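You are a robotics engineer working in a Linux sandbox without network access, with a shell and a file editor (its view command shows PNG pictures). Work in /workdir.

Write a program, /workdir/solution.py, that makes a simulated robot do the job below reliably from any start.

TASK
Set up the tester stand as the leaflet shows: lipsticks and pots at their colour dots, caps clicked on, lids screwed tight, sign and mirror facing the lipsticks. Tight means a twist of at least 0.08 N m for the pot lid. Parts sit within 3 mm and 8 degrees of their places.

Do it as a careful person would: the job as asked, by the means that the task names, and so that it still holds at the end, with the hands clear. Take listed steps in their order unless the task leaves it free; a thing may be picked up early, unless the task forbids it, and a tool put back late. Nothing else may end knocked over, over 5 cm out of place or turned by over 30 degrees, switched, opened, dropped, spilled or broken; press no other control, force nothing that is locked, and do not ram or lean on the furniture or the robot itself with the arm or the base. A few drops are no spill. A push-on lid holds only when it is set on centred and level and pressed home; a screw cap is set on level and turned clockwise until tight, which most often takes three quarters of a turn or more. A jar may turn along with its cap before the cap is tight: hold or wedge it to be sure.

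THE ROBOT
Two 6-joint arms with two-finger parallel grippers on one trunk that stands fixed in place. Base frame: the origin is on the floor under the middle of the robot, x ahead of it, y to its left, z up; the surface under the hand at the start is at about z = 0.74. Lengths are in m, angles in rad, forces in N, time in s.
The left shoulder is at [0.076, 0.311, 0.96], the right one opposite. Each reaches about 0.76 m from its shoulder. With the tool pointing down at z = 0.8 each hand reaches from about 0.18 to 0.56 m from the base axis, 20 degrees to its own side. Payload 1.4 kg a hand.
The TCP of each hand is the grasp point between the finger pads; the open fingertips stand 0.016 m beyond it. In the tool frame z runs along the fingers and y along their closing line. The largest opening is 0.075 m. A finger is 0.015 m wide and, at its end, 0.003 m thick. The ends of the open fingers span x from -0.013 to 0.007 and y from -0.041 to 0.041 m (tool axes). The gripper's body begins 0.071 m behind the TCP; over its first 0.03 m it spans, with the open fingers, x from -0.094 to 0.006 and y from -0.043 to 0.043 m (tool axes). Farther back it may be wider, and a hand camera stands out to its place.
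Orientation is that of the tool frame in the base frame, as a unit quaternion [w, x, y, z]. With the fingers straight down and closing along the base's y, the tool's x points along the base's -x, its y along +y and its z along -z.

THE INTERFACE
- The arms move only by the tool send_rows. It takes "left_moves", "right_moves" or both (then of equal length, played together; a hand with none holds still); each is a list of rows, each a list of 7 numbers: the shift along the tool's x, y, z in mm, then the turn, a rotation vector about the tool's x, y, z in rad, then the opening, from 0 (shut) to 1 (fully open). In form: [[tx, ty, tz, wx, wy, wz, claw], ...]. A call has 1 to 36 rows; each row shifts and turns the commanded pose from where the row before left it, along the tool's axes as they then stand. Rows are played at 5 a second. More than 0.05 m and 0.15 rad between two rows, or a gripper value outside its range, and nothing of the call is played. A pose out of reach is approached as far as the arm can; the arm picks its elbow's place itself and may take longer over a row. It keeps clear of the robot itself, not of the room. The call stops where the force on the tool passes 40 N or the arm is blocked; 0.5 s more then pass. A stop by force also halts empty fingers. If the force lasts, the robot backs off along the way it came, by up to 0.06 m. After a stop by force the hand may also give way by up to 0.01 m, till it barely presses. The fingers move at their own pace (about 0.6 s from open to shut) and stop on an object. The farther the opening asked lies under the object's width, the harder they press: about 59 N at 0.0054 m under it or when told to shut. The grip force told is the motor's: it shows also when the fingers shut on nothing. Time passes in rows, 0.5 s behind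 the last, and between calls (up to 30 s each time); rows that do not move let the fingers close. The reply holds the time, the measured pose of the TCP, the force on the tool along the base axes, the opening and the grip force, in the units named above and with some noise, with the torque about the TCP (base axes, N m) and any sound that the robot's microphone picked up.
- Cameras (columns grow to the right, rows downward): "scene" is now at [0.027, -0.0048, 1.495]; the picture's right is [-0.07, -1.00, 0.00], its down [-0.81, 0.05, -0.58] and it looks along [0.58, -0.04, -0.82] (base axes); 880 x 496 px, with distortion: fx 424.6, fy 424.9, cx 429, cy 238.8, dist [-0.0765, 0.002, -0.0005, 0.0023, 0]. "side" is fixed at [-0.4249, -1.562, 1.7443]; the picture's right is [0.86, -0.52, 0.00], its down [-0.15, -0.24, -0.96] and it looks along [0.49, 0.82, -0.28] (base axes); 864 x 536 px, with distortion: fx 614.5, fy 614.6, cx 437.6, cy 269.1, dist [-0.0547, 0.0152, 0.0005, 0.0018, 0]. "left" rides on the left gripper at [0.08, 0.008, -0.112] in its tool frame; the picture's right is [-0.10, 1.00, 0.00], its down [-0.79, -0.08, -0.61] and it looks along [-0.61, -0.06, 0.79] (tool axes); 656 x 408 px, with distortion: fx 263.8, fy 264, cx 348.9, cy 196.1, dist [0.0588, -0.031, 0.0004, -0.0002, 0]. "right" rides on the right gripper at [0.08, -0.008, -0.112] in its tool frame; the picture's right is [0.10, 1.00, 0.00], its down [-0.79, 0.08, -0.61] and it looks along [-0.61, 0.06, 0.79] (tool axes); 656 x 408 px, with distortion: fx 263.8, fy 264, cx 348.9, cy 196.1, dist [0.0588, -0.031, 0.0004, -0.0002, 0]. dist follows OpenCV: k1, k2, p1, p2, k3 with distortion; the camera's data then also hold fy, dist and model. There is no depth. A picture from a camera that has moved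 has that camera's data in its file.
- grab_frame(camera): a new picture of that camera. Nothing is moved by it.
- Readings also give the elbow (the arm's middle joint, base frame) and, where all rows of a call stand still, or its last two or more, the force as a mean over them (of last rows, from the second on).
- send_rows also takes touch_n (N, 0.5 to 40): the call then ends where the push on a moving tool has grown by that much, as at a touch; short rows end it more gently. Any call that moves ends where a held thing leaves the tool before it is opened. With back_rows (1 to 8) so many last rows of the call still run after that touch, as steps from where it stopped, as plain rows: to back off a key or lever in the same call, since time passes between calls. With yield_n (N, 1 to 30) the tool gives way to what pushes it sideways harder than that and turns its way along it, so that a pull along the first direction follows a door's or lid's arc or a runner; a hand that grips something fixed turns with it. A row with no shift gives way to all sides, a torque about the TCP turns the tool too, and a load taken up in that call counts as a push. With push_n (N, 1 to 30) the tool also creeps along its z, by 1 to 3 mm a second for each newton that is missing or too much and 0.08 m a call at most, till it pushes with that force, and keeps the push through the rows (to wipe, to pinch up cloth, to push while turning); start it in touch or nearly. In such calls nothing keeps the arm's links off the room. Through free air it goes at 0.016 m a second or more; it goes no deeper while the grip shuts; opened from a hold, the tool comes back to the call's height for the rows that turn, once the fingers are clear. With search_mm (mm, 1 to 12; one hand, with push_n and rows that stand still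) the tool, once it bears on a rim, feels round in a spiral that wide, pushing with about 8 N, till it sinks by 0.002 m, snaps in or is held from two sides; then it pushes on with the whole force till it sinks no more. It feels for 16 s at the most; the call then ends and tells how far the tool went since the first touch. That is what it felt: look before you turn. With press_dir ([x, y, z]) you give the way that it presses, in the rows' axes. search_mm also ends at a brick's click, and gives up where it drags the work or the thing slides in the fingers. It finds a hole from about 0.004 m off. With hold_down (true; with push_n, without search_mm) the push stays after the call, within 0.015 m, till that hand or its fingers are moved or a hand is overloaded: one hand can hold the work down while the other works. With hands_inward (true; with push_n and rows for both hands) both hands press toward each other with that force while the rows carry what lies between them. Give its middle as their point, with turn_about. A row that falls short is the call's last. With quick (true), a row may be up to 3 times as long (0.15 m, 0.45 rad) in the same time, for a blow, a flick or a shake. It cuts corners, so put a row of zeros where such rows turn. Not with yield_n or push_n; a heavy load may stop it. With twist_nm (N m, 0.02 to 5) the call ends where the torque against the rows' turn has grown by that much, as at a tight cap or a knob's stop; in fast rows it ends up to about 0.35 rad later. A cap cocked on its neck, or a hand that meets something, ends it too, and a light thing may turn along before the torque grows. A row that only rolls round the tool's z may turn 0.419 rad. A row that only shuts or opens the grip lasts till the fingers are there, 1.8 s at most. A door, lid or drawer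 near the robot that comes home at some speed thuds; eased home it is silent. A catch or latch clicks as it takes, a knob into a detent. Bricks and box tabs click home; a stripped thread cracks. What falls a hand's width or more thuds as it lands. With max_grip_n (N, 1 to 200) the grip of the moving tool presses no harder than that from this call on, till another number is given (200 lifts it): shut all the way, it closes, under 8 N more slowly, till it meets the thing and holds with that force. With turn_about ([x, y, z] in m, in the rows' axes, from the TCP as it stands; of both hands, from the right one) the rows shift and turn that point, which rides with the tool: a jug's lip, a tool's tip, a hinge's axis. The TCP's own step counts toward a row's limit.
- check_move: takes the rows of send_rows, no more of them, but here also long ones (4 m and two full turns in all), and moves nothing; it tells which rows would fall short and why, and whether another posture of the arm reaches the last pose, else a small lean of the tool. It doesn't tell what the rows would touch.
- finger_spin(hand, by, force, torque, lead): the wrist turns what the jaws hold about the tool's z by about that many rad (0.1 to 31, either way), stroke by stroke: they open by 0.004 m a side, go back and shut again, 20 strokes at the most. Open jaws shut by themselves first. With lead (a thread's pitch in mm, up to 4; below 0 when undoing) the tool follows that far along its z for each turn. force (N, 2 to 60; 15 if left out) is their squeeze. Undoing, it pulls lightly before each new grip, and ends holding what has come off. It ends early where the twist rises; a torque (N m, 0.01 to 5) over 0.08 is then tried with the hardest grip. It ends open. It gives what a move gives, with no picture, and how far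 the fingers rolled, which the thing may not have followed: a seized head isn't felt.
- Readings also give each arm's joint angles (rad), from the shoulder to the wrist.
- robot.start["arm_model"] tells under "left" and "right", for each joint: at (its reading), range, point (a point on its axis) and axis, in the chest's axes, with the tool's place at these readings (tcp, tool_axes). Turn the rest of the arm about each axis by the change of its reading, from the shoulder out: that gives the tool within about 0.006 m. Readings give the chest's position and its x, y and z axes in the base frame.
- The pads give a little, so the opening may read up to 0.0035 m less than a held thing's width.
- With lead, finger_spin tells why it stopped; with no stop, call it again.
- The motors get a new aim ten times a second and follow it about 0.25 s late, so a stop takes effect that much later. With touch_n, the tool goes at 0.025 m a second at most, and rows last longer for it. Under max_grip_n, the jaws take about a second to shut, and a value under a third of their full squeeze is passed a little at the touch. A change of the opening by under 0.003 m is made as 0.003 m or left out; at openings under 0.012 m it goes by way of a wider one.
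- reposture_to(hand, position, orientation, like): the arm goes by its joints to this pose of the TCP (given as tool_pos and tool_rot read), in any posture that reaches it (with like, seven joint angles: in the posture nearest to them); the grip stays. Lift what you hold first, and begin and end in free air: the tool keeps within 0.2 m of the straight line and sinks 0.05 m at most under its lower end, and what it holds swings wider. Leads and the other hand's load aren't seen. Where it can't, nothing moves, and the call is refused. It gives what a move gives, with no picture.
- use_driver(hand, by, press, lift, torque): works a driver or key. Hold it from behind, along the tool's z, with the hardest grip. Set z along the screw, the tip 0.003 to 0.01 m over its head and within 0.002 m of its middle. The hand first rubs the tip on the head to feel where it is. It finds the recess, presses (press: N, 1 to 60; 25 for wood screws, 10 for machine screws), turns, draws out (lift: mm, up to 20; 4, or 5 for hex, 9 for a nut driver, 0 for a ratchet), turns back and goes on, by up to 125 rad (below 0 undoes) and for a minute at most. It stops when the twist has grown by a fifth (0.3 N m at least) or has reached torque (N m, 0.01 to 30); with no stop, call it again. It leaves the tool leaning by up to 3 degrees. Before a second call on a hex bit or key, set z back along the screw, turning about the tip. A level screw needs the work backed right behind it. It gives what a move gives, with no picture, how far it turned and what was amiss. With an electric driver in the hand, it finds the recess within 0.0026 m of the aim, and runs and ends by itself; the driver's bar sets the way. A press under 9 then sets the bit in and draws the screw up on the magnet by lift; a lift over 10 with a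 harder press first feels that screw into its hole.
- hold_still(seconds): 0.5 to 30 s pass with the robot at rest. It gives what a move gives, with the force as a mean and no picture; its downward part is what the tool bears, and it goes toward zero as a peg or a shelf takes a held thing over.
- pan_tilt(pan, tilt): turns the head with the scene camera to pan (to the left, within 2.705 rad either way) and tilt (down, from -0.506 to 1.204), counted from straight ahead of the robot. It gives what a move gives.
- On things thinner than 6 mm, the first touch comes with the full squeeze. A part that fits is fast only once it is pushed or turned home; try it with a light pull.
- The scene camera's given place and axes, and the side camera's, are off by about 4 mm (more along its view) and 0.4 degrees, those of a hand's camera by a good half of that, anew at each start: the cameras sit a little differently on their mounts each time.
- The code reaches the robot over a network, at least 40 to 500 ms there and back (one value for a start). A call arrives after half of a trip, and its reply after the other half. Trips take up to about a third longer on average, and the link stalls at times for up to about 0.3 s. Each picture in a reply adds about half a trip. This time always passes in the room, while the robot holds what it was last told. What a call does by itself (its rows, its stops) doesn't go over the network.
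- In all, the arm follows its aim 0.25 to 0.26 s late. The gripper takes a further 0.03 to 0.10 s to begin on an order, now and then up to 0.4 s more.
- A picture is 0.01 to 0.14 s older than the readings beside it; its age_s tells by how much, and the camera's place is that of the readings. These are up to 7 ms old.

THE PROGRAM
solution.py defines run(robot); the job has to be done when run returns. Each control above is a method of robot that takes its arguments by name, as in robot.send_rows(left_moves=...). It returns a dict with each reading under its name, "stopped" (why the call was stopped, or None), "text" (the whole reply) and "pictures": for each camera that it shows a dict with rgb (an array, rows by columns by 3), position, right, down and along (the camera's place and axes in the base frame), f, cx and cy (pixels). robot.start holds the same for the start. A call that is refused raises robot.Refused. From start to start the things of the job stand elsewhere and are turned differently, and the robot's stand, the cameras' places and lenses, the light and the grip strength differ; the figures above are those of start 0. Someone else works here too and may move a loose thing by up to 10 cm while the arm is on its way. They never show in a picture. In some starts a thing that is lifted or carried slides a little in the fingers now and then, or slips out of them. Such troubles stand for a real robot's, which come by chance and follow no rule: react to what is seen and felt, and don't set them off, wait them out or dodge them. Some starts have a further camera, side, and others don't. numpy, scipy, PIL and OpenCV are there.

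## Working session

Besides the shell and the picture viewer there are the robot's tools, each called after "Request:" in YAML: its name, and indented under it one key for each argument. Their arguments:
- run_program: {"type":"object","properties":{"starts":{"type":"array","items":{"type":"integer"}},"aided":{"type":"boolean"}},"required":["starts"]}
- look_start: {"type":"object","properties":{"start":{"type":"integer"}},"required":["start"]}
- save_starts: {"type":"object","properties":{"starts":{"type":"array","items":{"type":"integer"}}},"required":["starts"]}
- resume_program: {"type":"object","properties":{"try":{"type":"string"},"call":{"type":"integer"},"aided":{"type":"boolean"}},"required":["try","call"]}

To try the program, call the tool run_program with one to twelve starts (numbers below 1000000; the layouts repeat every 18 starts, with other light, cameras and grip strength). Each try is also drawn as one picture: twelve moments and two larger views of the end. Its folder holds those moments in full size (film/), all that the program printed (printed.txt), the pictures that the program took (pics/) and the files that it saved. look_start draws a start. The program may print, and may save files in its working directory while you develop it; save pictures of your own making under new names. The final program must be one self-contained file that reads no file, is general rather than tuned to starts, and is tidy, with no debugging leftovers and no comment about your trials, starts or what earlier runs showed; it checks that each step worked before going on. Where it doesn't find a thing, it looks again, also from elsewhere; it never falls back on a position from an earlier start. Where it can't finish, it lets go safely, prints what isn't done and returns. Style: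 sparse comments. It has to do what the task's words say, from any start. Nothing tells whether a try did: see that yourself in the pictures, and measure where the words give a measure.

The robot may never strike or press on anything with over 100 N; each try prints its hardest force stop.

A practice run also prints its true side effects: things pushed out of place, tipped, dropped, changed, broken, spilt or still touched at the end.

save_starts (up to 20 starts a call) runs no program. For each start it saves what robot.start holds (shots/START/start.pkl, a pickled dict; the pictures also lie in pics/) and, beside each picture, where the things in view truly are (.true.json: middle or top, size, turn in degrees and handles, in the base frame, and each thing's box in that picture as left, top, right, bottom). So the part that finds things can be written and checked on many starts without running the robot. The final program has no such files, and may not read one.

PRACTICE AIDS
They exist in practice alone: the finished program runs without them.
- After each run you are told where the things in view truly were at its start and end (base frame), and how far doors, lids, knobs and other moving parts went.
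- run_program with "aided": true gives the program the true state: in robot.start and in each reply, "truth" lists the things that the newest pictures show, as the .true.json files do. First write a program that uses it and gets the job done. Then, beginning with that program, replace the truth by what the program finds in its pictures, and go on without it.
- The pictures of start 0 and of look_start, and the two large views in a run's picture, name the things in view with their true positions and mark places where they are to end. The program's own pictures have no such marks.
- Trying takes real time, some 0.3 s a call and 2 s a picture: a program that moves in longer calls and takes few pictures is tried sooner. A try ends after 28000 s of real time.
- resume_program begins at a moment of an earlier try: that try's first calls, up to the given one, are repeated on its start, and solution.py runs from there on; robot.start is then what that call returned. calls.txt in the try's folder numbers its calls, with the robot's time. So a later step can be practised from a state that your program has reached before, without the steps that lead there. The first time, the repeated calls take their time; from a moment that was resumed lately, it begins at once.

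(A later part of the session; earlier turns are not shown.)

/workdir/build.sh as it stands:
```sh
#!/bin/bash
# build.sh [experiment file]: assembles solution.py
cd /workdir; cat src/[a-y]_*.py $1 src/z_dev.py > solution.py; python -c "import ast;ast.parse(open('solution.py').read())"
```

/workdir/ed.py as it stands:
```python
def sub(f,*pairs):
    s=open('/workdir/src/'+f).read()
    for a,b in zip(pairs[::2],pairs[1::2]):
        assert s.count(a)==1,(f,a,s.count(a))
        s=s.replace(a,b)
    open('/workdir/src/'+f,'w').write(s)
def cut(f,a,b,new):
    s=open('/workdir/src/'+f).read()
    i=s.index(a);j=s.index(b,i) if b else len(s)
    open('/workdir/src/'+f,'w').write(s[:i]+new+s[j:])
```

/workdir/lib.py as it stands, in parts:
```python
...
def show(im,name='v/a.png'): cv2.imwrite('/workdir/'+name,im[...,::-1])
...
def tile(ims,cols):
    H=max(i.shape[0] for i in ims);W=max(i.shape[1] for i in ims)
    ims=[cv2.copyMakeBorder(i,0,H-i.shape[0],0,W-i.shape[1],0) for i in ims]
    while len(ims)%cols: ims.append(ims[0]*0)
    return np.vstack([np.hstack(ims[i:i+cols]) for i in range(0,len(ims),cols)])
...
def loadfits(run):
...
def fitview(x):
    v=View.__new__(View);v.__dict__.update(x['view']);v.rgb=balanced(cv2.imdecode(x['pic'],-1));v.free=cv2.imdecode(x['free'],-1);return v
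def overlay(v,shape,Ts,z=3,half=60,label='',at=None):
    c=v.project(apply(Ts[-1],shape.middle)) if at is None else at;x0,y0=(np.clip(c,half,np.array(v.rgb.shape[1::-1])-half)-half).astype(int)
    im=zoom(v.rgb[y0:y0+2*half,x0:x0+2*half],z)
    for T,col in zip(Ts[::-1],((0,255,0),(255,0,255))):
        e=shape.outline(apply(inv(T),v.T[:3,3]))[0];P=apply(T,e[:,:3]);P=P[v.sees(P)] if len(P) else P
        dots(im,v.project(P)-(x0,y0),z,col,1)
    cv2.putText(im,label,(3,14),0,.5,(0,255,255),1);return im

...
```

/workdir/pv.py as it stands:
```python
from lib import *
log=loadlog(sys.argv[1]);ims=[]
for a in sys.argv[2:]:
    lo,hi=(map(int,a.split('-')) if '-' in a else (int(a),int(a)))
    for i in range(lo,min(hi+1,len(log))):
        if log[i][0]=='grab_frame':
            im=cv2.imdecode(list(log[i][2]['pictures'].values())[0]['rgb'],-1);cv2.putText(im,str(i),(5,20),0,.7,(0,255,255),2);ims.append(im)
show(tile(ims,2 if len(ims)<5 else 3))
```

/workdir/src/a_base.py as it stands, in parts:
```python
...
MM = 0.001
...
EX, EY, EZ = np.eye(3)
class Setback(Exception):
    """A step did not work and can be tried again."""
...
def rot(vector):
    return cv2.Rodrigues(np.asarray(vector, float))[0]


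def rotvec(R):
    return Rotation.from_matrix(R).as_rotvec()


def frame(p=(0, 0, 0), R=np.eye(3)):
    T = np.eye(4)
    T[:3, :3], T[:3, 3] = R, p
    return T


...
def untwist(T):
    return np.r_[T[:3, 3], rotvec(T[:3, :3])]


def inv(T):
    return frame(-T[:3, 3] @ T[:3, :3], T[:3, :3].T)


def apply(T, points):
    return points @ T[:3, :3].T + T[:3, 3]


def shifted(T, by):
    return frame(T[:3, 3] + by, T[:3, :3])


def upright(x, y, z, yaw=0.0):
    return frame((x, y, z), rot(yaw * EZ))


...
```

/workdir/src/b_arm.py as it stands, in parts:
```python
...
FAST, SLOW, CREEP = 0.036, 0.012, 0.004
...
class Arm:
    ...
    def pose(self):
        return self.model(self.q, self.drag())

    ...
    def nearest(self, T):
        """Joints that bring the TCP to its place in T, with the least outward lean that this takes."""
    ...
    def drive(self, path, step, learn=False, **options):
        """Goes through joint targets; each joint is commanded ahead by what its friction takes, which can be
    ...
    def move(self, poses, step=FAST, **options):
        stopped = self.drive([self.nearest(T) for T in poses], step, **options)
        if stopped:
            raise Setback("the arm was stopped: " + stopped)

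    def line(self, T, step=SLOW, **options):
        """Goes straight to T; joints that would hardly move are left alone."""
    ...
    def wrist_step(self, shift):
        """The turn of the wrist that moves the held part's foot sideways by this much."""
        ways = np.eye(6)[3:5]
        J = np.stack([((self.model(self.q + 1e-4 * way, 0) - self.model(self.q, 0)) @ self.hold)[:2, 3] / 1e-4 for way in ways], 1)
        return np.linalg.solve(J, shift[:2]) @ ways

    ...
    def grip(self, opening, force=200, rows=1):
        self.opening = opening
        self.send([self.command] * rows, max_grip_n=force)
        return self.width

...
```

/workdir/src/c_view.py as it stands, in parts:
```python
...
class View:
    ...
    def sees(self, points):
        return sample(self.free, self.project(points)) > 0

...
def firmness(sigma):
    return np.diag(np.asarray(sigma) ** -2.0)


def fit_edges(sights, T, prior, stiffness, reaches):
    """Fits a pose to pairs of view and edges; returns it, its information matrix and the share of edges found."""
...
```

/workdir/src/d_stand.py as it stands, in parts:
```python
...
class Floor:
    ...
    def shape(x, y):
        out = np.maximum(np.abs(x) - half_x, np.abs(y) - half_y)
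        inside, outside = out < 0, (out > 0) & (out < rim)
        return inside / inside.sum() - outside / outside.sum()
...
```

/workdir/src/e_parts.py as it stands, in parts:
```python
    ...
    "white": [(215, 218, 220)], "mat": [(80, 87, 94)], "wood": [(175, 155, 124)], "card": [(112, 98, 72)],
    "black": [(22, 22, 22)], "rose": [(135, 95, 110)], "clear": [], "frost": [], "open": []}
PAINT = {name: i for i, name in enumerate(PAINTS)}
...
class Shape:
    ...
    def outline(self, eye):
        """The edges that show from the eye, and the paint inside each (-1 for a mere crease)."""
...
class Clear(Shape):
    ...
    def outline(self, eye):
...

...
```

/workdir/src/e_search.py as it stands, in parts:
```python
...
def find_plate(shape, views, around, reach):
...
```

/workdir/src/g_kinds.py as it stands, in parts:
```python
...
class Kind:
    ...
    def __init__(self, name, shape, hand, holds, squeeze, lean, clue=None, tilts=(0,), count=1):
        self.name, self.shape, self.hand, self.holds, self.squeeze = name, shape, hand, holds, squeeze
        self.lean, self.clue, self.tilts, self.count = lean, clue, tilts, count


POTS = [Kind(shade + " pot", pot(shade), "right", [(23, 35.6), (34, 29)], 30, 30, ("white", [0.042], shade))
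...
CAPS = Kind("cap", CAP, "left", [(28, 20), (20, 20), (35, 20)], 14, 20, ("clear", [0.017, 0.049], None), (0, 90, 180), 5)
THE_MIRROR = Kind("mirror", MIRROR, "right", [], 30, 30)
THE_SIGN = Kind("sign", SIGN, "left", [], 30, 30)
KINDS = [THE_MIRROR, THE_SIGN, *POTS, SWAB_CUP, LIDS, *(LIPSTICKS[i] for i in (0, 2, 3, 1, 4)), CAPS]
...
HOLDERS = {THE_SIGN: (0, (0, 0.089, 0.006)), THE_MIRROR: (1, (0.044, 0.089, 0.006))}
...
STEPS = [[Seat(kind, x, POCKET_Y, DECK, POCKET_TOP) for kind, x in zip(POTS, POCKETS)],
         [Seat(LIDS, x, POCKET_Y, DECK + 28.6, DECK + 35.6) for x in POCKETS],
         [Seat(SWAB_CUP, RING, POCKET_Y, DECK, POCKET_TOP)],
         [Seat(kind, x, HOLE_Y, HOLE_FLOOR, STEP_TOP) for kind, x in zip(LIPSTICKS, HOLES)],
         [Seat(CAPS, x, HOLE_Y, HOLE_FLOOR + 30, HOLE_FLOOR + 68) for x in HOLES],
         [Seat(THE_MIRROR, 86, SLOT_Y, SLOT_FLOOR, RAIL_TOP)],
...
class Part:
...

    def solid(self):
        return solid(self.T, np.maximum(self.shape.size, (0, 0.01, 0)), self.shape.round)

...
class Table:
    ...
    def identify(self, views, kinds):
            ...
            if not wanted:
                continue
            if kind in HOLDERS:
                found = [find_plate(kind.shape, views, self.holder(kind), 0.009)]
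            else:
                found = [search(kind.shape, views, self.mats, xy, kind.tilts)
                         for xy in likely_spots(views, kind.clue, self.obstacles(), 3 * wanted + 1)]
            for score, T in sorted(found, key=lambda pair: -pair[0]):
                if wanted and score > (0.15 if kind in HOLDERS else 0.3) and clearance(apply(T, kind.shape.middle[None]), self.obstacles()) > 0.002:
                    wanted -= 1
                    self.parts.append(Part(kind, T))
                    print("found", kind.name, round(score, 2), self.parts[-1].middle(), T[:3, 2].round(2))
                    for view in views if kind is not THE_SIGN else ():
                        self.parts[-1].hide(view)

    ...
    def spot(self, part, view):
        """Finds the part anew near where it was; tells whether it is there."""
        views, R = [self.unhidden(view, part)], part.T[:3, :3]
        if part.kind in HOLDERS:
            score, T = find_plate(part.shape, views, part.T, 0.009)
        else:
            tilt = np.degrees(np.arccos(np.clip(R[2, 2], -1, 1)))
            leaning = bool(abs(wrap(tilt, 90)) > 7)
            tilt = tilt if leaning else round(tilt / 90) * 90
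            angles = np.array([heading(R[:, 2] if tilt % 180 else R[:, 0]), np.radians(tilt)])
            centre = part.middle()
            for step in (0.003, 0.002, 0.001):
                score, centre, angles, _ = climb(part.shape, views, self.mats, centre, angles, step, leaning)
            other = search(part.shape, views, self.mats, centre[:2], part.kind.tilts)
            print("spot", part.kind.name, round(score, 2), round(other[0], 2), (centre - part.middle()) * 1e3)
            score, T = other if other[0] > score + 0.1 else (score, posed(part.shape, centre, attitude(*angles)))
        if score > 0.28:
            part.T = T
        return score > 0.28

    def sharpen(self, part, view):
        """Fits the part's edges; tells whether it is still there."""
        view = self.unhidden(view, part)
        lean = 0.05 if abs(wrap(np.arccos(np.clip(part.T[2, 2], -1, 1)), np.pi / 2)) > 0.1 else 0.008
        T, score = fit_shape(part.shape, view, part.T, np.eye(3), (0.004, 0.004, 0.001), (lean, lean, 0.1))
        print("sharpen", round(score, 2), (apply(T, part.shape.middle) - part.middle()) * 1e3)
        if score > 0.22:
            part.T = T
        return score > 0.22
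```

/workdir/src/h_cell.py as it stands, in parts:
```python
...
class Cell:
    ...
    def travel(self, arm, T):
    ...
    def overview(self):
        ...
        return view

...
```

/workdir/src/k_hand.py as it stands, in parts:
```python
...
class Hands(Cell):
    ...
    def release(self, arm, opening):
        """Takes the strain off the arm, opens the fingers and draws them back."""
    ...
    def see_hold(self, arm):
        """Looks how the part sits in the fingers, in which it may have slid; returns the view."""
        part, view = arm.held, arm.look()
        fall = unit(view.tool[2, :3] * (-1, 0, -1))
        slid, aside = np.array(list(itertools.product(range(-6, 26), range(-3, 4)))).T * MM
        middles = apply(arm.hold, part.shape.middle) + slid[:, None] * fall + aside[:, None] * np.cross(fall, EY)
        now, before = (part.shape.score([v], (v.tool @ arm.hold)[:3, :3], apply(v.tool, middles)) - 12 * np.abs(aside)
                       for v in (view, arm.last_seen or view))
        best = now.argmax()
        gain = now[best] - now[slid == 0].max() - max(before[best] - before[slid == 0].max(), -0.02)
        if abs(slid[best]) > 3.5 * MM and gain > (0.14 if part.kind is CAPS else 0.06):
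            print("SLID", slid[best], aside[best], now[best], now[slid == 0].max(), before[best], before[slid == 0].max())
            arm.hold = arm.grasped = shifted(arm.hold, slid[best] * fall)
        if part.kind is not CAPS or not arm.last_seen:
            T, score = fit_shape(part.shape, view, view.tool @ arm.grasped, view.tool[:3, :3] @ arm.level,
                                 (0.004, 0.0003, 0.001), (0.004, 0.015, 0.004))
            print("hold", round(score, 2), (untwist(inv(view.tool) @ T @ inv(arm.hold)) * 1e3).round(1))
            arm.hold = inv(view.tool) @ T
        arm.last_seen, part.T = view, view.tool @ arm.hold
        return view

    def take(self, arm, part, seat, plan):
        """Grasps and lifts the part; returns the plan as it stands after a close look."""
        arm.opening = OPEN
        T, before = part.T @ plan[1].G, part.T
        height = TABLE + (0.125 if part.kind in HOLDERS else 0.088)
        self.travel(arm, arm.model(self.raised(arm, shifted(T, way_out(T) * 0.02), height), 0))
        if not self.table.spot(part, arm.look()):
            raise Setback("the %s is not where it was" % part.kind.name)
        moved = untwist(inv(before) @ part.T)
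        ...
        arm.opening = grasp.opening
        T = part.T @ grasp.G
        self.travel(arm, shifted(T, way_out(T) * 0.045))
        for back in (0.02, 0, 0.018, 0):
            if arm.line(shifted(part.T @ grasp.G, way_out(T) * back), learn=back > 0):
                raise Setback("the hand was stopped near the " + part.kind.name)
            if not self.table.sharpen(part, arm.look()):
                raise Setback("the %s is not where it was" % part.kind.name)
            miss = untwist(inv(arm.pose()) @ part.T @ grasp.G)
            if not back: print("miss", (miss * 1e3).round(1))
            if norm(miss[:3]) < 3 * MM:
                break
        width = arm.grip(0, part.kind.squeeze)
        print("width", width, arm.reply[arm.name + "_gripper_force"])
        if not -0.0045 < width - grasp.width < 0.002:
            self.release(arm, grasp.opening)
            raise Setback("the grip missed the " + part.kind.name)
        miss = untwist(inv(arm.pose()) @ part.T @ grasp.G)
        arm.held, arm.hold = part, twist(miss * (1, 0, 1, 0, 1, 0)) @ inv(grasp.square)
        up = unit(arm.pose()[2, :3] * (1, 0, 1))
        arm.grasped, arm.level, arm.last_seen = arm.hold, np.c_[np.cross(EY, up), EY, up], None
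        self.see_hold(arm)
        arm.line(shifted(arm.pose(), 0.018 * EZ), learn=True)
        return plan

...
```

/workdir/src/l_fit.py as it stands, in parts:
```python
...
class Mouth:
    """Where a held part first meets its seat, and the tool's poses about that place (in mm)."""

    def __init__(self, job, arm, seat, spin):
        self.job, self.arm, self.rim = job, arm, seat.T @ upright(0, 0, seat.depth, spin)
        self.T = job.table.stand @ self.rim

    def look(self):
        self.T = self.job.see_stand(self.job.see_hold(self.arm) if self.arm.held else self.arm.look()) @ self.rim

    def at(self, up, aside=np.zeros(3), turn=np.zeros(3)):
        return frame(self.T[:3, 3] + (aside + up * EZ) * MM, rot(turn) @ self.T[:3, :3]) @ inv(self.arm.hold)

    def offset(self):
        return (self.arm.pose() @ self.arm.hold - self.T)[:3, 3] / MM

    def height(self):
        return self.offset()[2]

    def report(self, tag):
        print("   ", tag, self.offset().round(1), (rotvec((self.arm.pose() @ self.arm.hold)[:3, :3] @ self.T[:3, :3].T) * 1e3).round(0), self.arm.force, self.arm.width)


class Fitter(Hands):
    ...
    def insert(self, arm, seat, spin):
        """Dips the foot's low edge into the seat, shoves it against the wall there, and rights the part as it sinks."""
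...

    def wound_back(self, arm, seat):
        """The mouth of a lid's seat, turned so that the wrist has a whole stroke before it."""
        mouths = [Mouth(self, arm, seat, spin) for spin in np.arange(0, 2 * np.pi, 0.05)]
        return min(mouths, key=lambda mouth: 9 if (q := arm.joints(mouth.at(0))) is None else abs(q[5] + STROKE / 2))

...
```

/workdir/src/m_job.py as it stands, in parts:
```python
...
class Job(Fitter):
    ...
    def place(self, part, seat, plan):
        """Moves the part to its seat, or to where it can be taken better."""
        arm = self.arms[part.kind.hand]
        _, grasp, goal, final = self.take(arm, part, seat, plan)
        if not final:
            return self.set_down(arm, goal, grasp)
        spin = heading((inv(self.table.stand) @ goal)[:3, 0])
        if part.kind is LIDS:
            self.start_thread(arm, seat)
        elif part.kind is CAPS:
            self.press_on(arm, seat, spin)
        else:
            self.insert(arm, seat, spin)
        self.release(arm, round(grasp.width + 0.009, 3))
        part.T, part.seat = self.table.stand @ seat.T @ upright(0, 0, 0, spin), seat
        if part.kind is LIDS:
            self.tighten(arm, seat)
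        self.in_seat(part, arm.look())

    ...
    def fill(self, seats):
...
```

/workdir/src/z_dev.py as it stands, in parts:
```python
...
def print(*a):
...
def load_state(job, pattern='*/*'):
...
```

```bash
cd /workdir; python - <<'E'
from ed import *
sub('k_hand.py','''        part, view = arm.held, arm.look()
        fall =''','''        part, view = arm.held, arm.look()
        if part.kind in HOLDERS:
            part.T = view.tool @ arm.hold
            return view
        fall =''',
'''    def take(self''','''    def see_plate(self, arm):
        """Fits the outline of the held plate, which the camera sees edge on against the table."""
        view = arm.look()
        T, pinch = view.tool @ arm.grasped, frame(inv(arm.grasped)[:3, 3])
        edges, paints = arm.held.shape.outline(apply(inv(T), view.T[:3, 3]))
        edges = edges[(paints >= 0) & view.sees(apply(T, edges[:, :3]))]
        edges = np.c_[edges[:, :3] - pinch[:3, 3], edges[:, 3:6], -edges[:, 6:]]
        seen, _, share = fit_edges([(view, edges)], T @ pinch, T @ pinch, firmness((0.001, 0.0005, 0.002, 0.015, 0.015, 0.04)[:3] + (0.015, 0.04, 0.015)),
                                   (10, 8, 5, 3, 2, 1.5))
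        print("plate", round(share, 2), (untwist(inv(T @ pinch) @ seen) * 1e3).round(1))
        arm.hold = inv(view.tool) @ seen @ inv(pinch)

    def take(self''',
'''        print("width", width, arm.reply[arm.name + "_gripper_force"])
        if not -0.0045 < width - grasp.width < 0.002:
            self.release(arm, grasp.opening)
            raise Setback("the grip missed the " + part.kind.name)
        miss = untwist(inv(arm.pose()) @ part.T @ grasp.G)
''','''        miss = untwist(inv(arm.pose()) @ part.T @ grasp.G)
        if part.kind in HOLDERS:
            print("pinch", width, arm.reply[arm.name + "_gripper_force"])
            for _ in range(2):
                arm.line(shifted(T, 0.032 * EZ - 0.03 * T[:3, 2] * (1, 1, 0)), CREEP)
                print("drawn", (arm.pose() - T)[:3, 3], arm.width, arm.force)
                if arm.pose()[2, 3] > T[2, 3] + 0.018:
                    break
            width = arm.grip(0)
        print("width", width, arm.reply[arm.name + "_gripper_force"])
        if not max(grasp.width - 0.0045, 0.0015) < width < grasp.width + 0.002:
            self.release(arm, grasp.opening)
            raise Setback("the grip missed the " + part.kind.name)
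''')
sub('g_kinds.py','''MIRROR, "right", [], 30, 30)''','''MIRROR, "right", [], 8, 30)''','''SIGN, "left", [], 30, 30)''','''SIGN, "left", [], 8, 30)''')
sub('l_fit.py','''    """Where a held part first meets its seat, and the tool's poses about that place (in mm)."""

    def __init__(self, job, arm, seat, spin):
        self.job, self.arm, self.rim = job, arm, seat.T @ upright(0, 0, seat.depth, spin)
''','''    """Where a point of a held part's foot first meets its seat, and the tool's poses about that place (in mm)."""

    def __init__(self, job, arm, seat, spin, point=np.zeros(3)):
        self.job, self.arm, self.point = job, arm, frame(point)
        self.rim = seat.T @ upright(0, 0, seat.depth, spin) @ self.point
''','''rot(turn) @ self.T[:3, :3]) @ inv(self.arm.hold)''','''rot(turn) @ self.T[:3, :3]) @ inv(self.arm.hold @ self.point)''',
'''(self.arm.pose() @ self.arm.hold - self.T)''','''(self.arm.pose() @ self.arm.hold @ self.point - self.T)''',
'''    def wound_back(''','''    def slot_in(self, arm, seat):
        """Lands one corner of the plate on the rail, shoves it into the slot and to the slot's end, and lowers the rest."""
        half, end = seat.kind.shape.size[0] / 2, np.sign(arm.hold[0, 0])
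        mouth = Mouth(self, arm, seat, 0, end * half * EX)
        along, side = end * mouth.T[:3, 0], -mouth.T[:3, 1]
        dip, tip = np.cross(EZ, along) * 0.006 / half, np.cross(EZ, side) * 0.22
        for short in (4, 5, 3, 6, 2, 4):
            self.travel(arm, mouth.at(25, -35 * side))
            mouth.look()
            self.see_plate(arm)
            aside = -short * side - 5 * along
            arm.line(mouth.at(20, aside, dip + tip))
            mouth.look()
            arm.move([mouth.at(9, aside, dip + tip)], CREEP, learn=True)
            mouth.report("hover")
            arm.move([mouth.at(-5, aside, dip + tip)], CREEP)
            mouth.report("touch")
            shove = arm.wrist_step(0.014 * side)
            way = [(-5, -5, dip + tip, 1), (-7, -5, dip + tip / 2, 0.7), (-10, -5, dip, 0.3), (-10, -5, dip, 0)]
            for up, back, turn, share in way:
                arm.drive([arm.nearest(mouth.at(up, back * along, turn)) + share * shove], CREEP)
                mouth.report("shoved")
            if mouth.height() < -5:
                arm.move([mouth.at(-11, 4 * along, dip)], CREEP)
                mouth.report("end")
                arm.move([mouth.at(-13, 3 * along, dip / 2), mouth.at(-15, 2 * along)], CREEP)
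                mouth.report("level")
                arm.move([mouth.at(-seat.depth / MM - 3)], CREEP)
                mouth.report("home")
                if (arm.pose() @ arm.hold - mouth.T)[2, 3] < -0.009:
                    return
            print("RETRY")
            arm.line(shifted(arm.pose(), 0.03 * EZ), CREEP)
        raise Setback("the %s does not go in" % seat.kind.name)

    def wound_back(''')
sub('m_job.py','''        else:
            self.insert(arm, seat, spin)''','''        elif part.kind in HOLDERS:
            self.slot_in(arm, seat)
        else:
            self.insert(arm, seat, spin)''')
sub('k_hand.py',"firmness((0.001, 0.0005, 0.002, 0.015, 0.015, 0.04)[:3] + (0.015, 0.04, 0.015))","firmness((0.001, 0.0005, 0.002, 0.015, 0.04, 0.015))")
E
cat > exp/e15.py <<'E'


def run(robot):
    job = Job(robot)
    load_state(job)
    job.fill(STEPS[5])
    job.fill(STEPS[6])
    job.overview()
E
./build.sh exp/e15.py
```

```text
(no output)
```

Request:
resume_program:
  try: "025_start6"
  call: 289

```text
start 6: the program ran to its end; ended at 483 s after 7 calls; force stops 0; side effects: none; picture: runs/036_start6/film.png
truly, at the start (base frame, m): tester stand middle [0.526, -0.065, 0.76], turned 165.0 degrees; tester lipstick middle [0.53, 0.165, 0.78], turned -90.0 degrees; tester lipstick middle [0.3, 0.301, 0.774], turned -157.0 degrees; tester lipstick middle [0.489, 0.083, 0.78], turned -69.0 degrees; tester lipstick middle [0.537, 0.248, 0.78], turned -138.0 degrees; tester lipstick middle [0.449, 0.229, 0.78], turned 110.0 degrees; cream pot middle [0.475, -0.44, 0.764], turned -90.0 degrees; cream pot middle [0.485, -0.265, 0.764], turned 15.0 degrees; cream pot middle [0.479, -0.333, 0.764], turned 154.0 degrees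; swab cup middle [0.629, -0.266, 0.78], turned 87.0 degrees; tester sign middle [0.655, 0.19, 0.796], turned -90.0 degrees; tester mirror middle [0.655, -0.415, 0.796], turned -90.0 degrees; lipstick cap middle [0.572, 0.294, 0.756], turned -79.0 degrees; lipstick cap middle [0.607, 0.224, 0.756], turned -103.0 degrees; lipstick cap middle [0.569, 0.154, 0.756], turned 124.0 degrees; lipstick cap middle [0.613, 0.103, 0.756], turned 96.0 degrees
truly, at the end (base frame, m): tester stand middle [0.336, -0.06, 0.76], turned -92.0 degrees; tester lipstick middle [0.292, 0.042, 0.784], turned -123.0 degrees; tester lipstick middle [0.289, -0.008, 0.784], turned 171.0 degrees; tester lipstick middle [0.288, -0.058, 0.784], turned -101.0 degrees; tester lipstick middle [0.286, -0.108, 0.784], turned 169.0 degrees; tester lipstick middle [0.284, -0.158, 0.784], turned -42.0 degrees; cream pot middle [0.347, 0.038, 0.778], turned -2.0 degrees; cream pot middle [0.345, -0.026, 0.778], turned -3.0 degrees; cream pot middle [0.343, -0.091, 0.778], turned 178.0 degrees; swab cup middle [0.34, -0.159, 0.794], turned 114.0 degrees; tester sign middle [0.655, 0.19, 0.796], turned -90.0 degrees; tester mirror middle [0.655, -0.415, 0.796], turned -90.0 degrees; lipstick cap middle [0.576, 0.293, 0.755], turned -11.0 degrees; lipstick cap middle [0.61, 0.223, 0.756], turned -13.0 degrees; lipstick cap middle [0.571, 0.155, 0.756], turned 34.0 degrees; lipstick cap middle [0.617, 0.103, 0.756], turned 4.0 degrees
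ecent call last):
  File "solution.py", line 2038, in run
    _run(rec)
    ~~~~^^^^^
  File "solution.py", line 1993, in run
    job.fill(STEPS[5])
    ~~~~~~~~^^^^^^^^^^
  File "solution.py", line 1978, in fill
    self.place(part, seat, plan)
    ~~~~~~~~~~^^^^^^^^^^^^^^^^^^
  File "solution.py", line 1939, in place
    _, grasp, goal, final = self.take(arm, part, seat, plan)
                            ~~~~~~~~~^^^^^^^^^^^^^^^^^^^^^^^
  File "solution.py", line 1660, in take
    raise Setback("the %s is not where it was" % part.kind.name)
<run_path>.Setback: the mirror is not where it was
```

```bash
cd /workdir; head -12 runs/036_start6/dbg.txt; sed -i "s/F=loadfits('035')/F=loadfits('036')/" t20.py; cat > t20.py <<'E'
from lib import *
F=loadfits('036')
ims=[]
for x in F:
    print(x['call'],x['who'],x['T'][:3,3],rotvec(x['T'][:3,:3]), x['view']['T'][:3,3])
    ims.append(overlay(fitview(x),x['shape'],[x['T0'],x['T']],3,110))
show(tile(ims,2))
E
python t20.py
```

```text
LOADED /workdir/runs/025_start6/sticks.state 0.031376260159891284
===== mirror call 0 463.9
take mirror 2.71 True lean 0.0 skew 0.3839724354387525 0.026 0.08700000000000001
sharpen 0.19 [-2.7565 -1.173  -0.0781]
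Traceback (most recent call last):
  File "solution.py", line 2038, in run
    _run(rec)
    ~~~~^^^^^
  File "solution.py", line 1993, in run
    job.fill(STEPS[5])
    ~~~~~~~~^^^^^^^^^^
  File "solution.py", line 1978, in fill
7 sharpen [ 0.6635 -0.4085  0.7459] [ 0.0007 -0.0001 -1.5589] [ 0.6276 -0.4894  0.9739]
```

View /workdir/v/a.png

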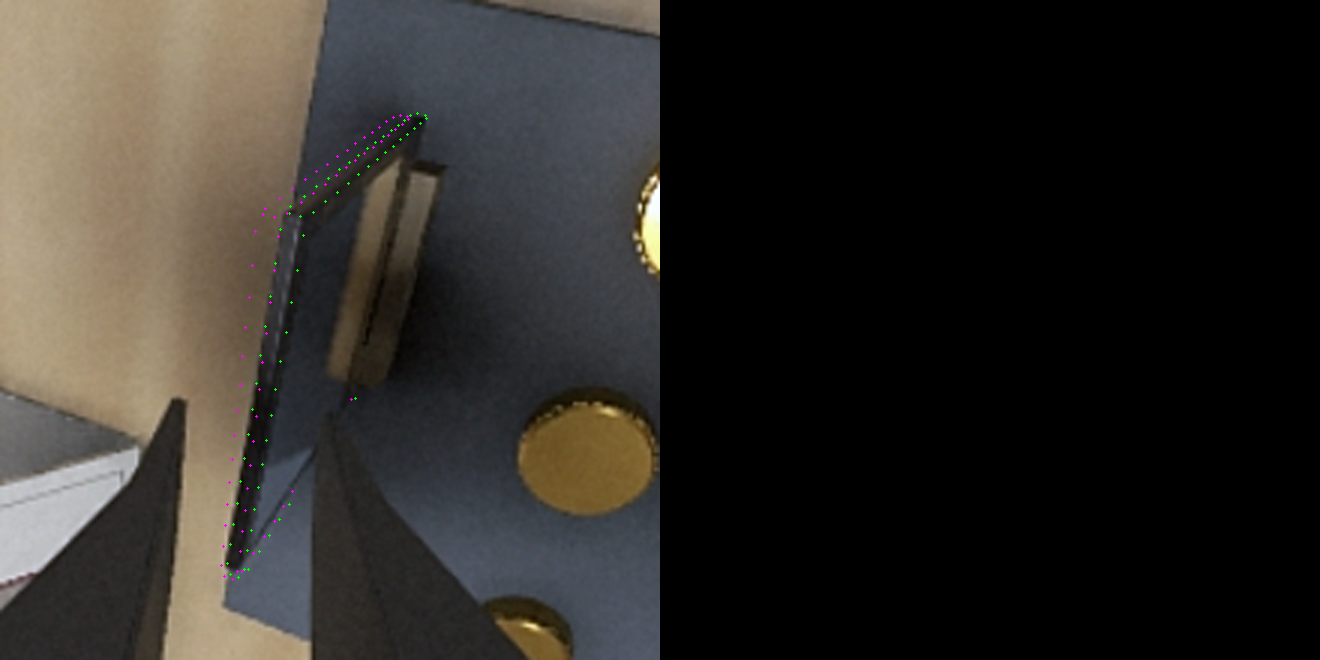

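```bash
cd /workdir; python - <<'E'
from ed import *
sub('e_parts.py','"black": [(22, 22, 22)]','"black": [(22, 22, 22), (44, 40, 35)]')
sub('g_kinds.py','''        self.lean, self.clue, self.tilts, self.count = lean, clue, tilts, count
''','''        self.lean, self.clue, self.tilts, self.count = lean, clue, tilts, count
        self.least_score = 0.14 if isinstance(shape, Plate) else 0.3
''','score > (0.15 if kind in HOLDERS else 0.3)','score > kind.least_score',
'''        if score > 0.28:
            part.T = T
        return score > 0.28
''','''        return part.seen_at(T, score / 0.9)
''','''        if score > 0.22:
            part.T = T
        return score > 0.22
''','''        return part.seen_at(T, score / 0.7)
''','''    def solid(self):''','''    def seen_at(self, T, score):
        if score > self.kind.least_score:
            self.T = T
        return score > self.kind.least_score

    def solid(self):''','''            score, T = find_plate(part.shape, views, part.T, 0.009)
''','''            score, T = find_plate(part.shape, views, part.T, 0.012)
            print("spot plate", round(score, 2), (T - part.T)[:3, 3])
''')
E
./build.sh exp/e15.py
```

```text
(no output)
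```

Request:
resume_program:
  try: "025_start6"
  call: 289

```text
start 6: the program ran to its end; ended at 574 s after 68 calls; force stops 0; side effects: none; picture: runs/037_start6/film.png
truly, at the start (base frame, m): tester stand middle [0.526, -0.065, 0.76], turned 165.0 degrees; tester lipstick middle [0.53, 0.165, 0.78], turned -90.0 degrees; tester lipstick middle [0.3, 0.301, 0.774], turned -157.0 degrees; tester lipstick middle [0.489, 0.083, 0.78], turned -69.0 degrees; tester lipstick middle [0.537, 0.248, 0.78], turned -138.0 degrees; tester lipstick middle [0.449, 0.229, 0.78], turned 110.0 degrees; cream pot middle [0.475, -0.44, 0.764], turned -90.0 degrees; cream pot middle [0.485, -0.265, 0.764], turned 15.0 degrees; cream pot middle [0.479, -0.333, 0.764], turned 154.0 degrees; swab cup middle [0.629, -0.266, 0.78], turned 87.0 degrees; tester sign middle [0.655, 0.19, 0.796], turned -90.0 degrees; tester mirror middle [0.655, -0.415, 0.796], turned -90.0 degrees; lipstick cap middle [0.572, 0.294, 0.756], turned -79.0 degrees; lipstick cap middle [0.607, 0.224, 0.756], turned -103.0 degrees; lipstick cap middle [0.569, 0.154, 0.756], turned 124.0 degrees; lipstick cap middle [0.613, 0.103, 0.756], turned 96.0 degrees
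truly, at the end (base frame, m): tester stand middle [0.336, -0.06, 0.76], turned -92.0 degrees; tester lipstick middle [0.292, 0.042, 0.784], turned -123.0 degrees; tester lipstick middle [0.289, -0.008, 0.784], turned 171.0 degrees; tester lipstick middle [0.288, -0.058, 0.784], turned -101.0 degrees; tester lipstick middle [0.286, -0.108, 0.784], turned 169.0 degrees; tester lipstick middle [0.284, -0.158, 0.784], turned -42.0 degrees; cream pot middle [0.347, 0.038, 0.778], turned -2.0 degrees; cream pot middle [0.345, -0.026, 0.778], turned -3.0 degrees; cream pot middle [0.343, -0.091, 0.778], turned 178.0 degrees; swab cup middle [0.34, -0.159, 0.794], turned 114.0 degrees; tester sign middle [0.4, -0.014, 0.81], turned -92.0 degrees; tester mirror middle [0.395, -0.149, 0.81], turned -92.0 degrees; lipstick cap middle [0.584, 0.295, 0.755], turned -10.0 degrees; lipstick cap middle [0.618, 0.226, 0.756], turned -11.0 degrees; lipstick cap middle [0.579, 0.157, 0.756], turned 36.0 degrees; lipstick cap middle [0.626, 0.105, 0.756], turned 8.0 degrees
```

```bash
cd /workdir; cat runs/037_start6/dbg.txt; python pv.py 037 16-22 48-54 66-68
```

```text
LOADED /workdir/runs/025_start6/sticks.state 0.031376260159891284
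===== mirror call 0 463.9
spot plate 0.4 [0.004 0.    0.   ]
take mirror 2.72 True lean 0.0 skew 0.3839724354387525 0.026 0.08700000000000001
sharpen 0.36 [-2.511  -0.7058 -0.0823]
sharpen 0.3 [-0.098   0.3858 -0.0112]
miss [-1.2 -0.2 -0.2 -0.6 -1.2  5. ]
pinch 0.0105 6.8
drawn [-0.019   0.0037  0.0222] 0.0037 [ 8.1 -0.1 -1.2]
width 0.0031 55.7
stand 0.78 [ 1.9 -0.6 -0.2  0.5  0.4  1.2]
plate 0.95 [  0.    0.1  -0.1  -0.1 -27.4   4.8]
stand 0.77 [-0.5 -0.2  0.7 -0.1 -0.1 -0.5]
    hover [3.5 2.9 8.8] [ 138. -223.   -7.] [-0.3 -0.1  1. ] 0.0031
    touch [ 2.5  4.7 -5.1] [ 142. -217.   -0.] [-0.4  0.9  2. ] 0.0031
    shoved [ 0.8  5.7 -3.8] [ 147. -218.    5.] [ 6.3  1.2 -0.8] 0.0031
    shoved [ 0.7  8.7 -5.8] [ 149. -120.   12.] [-3.5 -1.  -1. ] 0.0031
    shoved [  0.5   7.4 -10.4] [154. -11.   8.] [-3.7 -1.  -2.3] 0.0031
    shoved [  0.7   6.3 -10.5] [150.  -9.   5.] [-4.4 -2.2 -1. ] 0.0031
    end [  1.1   1.7 -12.9] [155.  -8.   5.] [5.  2.8 0.5] 0.0031
    level [  0.3  -0.8 -15.1] [10. -0. -5.] [-4.6 -2.7 -0.1] 0.0031
    home [  1.3  -0.  -21.7] [ 4. -4. -3.] [0.6 0.5 1.9] 0.0031
stand 0.82 [ 0.1  0.7  0.3 -0.2 -0.7  0.2]
seated 0.53 [-0.1 -0.  -2.7] [0.006 0.002]
===== sign call 32 515.8
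spot plate 0.46 [ 0.    -0.003  0.   ]
take sign 2.98 True lean 0.0 skew 0.4537856055185257 0.027 0.08700000000000001
sharpen 0.36 [-0.6236  0.3099 -0.0365]
sharpen 0.35 [ 0.0698  0.1368 -0.0436]
miss [ 1.  -0.4 -1.1  2.8  3.7  7.7]
pinch 0.0127 8.6
drawn [-0.0208  0.0012  0.0254] 0.0037 [ 4.7 -0.3 -2.1]
width 0.0034 54.7
stand 0.77 [-1.5 -0.7 -0.6  0.7 -1.4  0.1]
plate 0.63 [-0.1 -0.  -0.1 -1.9 18.9  0.7]
stand 0.66 [-0.6 -0.9 -0.1 -0.3 -0.3 -5.1]
    hover [ 4.9 -3.3 10.2] [ -87. -210.    6.] [ 3.7 -3.7  0.4] 0.0034
    touch [ 4.1 -1.5  2. ] [ -69. -226.   -3.] [-0.7 -2.1  7.4] 0.0034
    shoved [-1.5 -1.5 -0.3] [ -77. -219.   -4.] [ 5.2 -4.6  0.3] 0.0034
    shoved [-0.3 -5.  -7.1] [ -87. -110.   -0.] [-3.7  4.7 -0.5] 0.0034
    shoved [ -0.2  -4.5 -11.5] [-80.   0.   0.] [-5.   3.8 -1.1] 0.0034
    shoved [ -0.3  -4.4 -12.6] [-76.   3.   0.] [-5.7  6.2 -2.4] 0.0034
    end [  0.9  -1.3 -14.8] [-87.   1.  -2.] [ 5.4 -5.9 -0.2] 0.0034
    level [  0.5   0.5 -17.1] [-11.   5.   5.] [-6.3  5.2 -0.4] 0.0034
    home [  0.9   0.1 -17.8] [-5. -2.  6.] [-0.2  0.4  4.8] 0.0034
stand 0.68 [ 0.7  0.8 -0.   0.2 -0.2  1.8]
seated 0.37 [-0.4  0.1 -1.8] [ 0.01  -0.001]
cpu 4 calls 69
```

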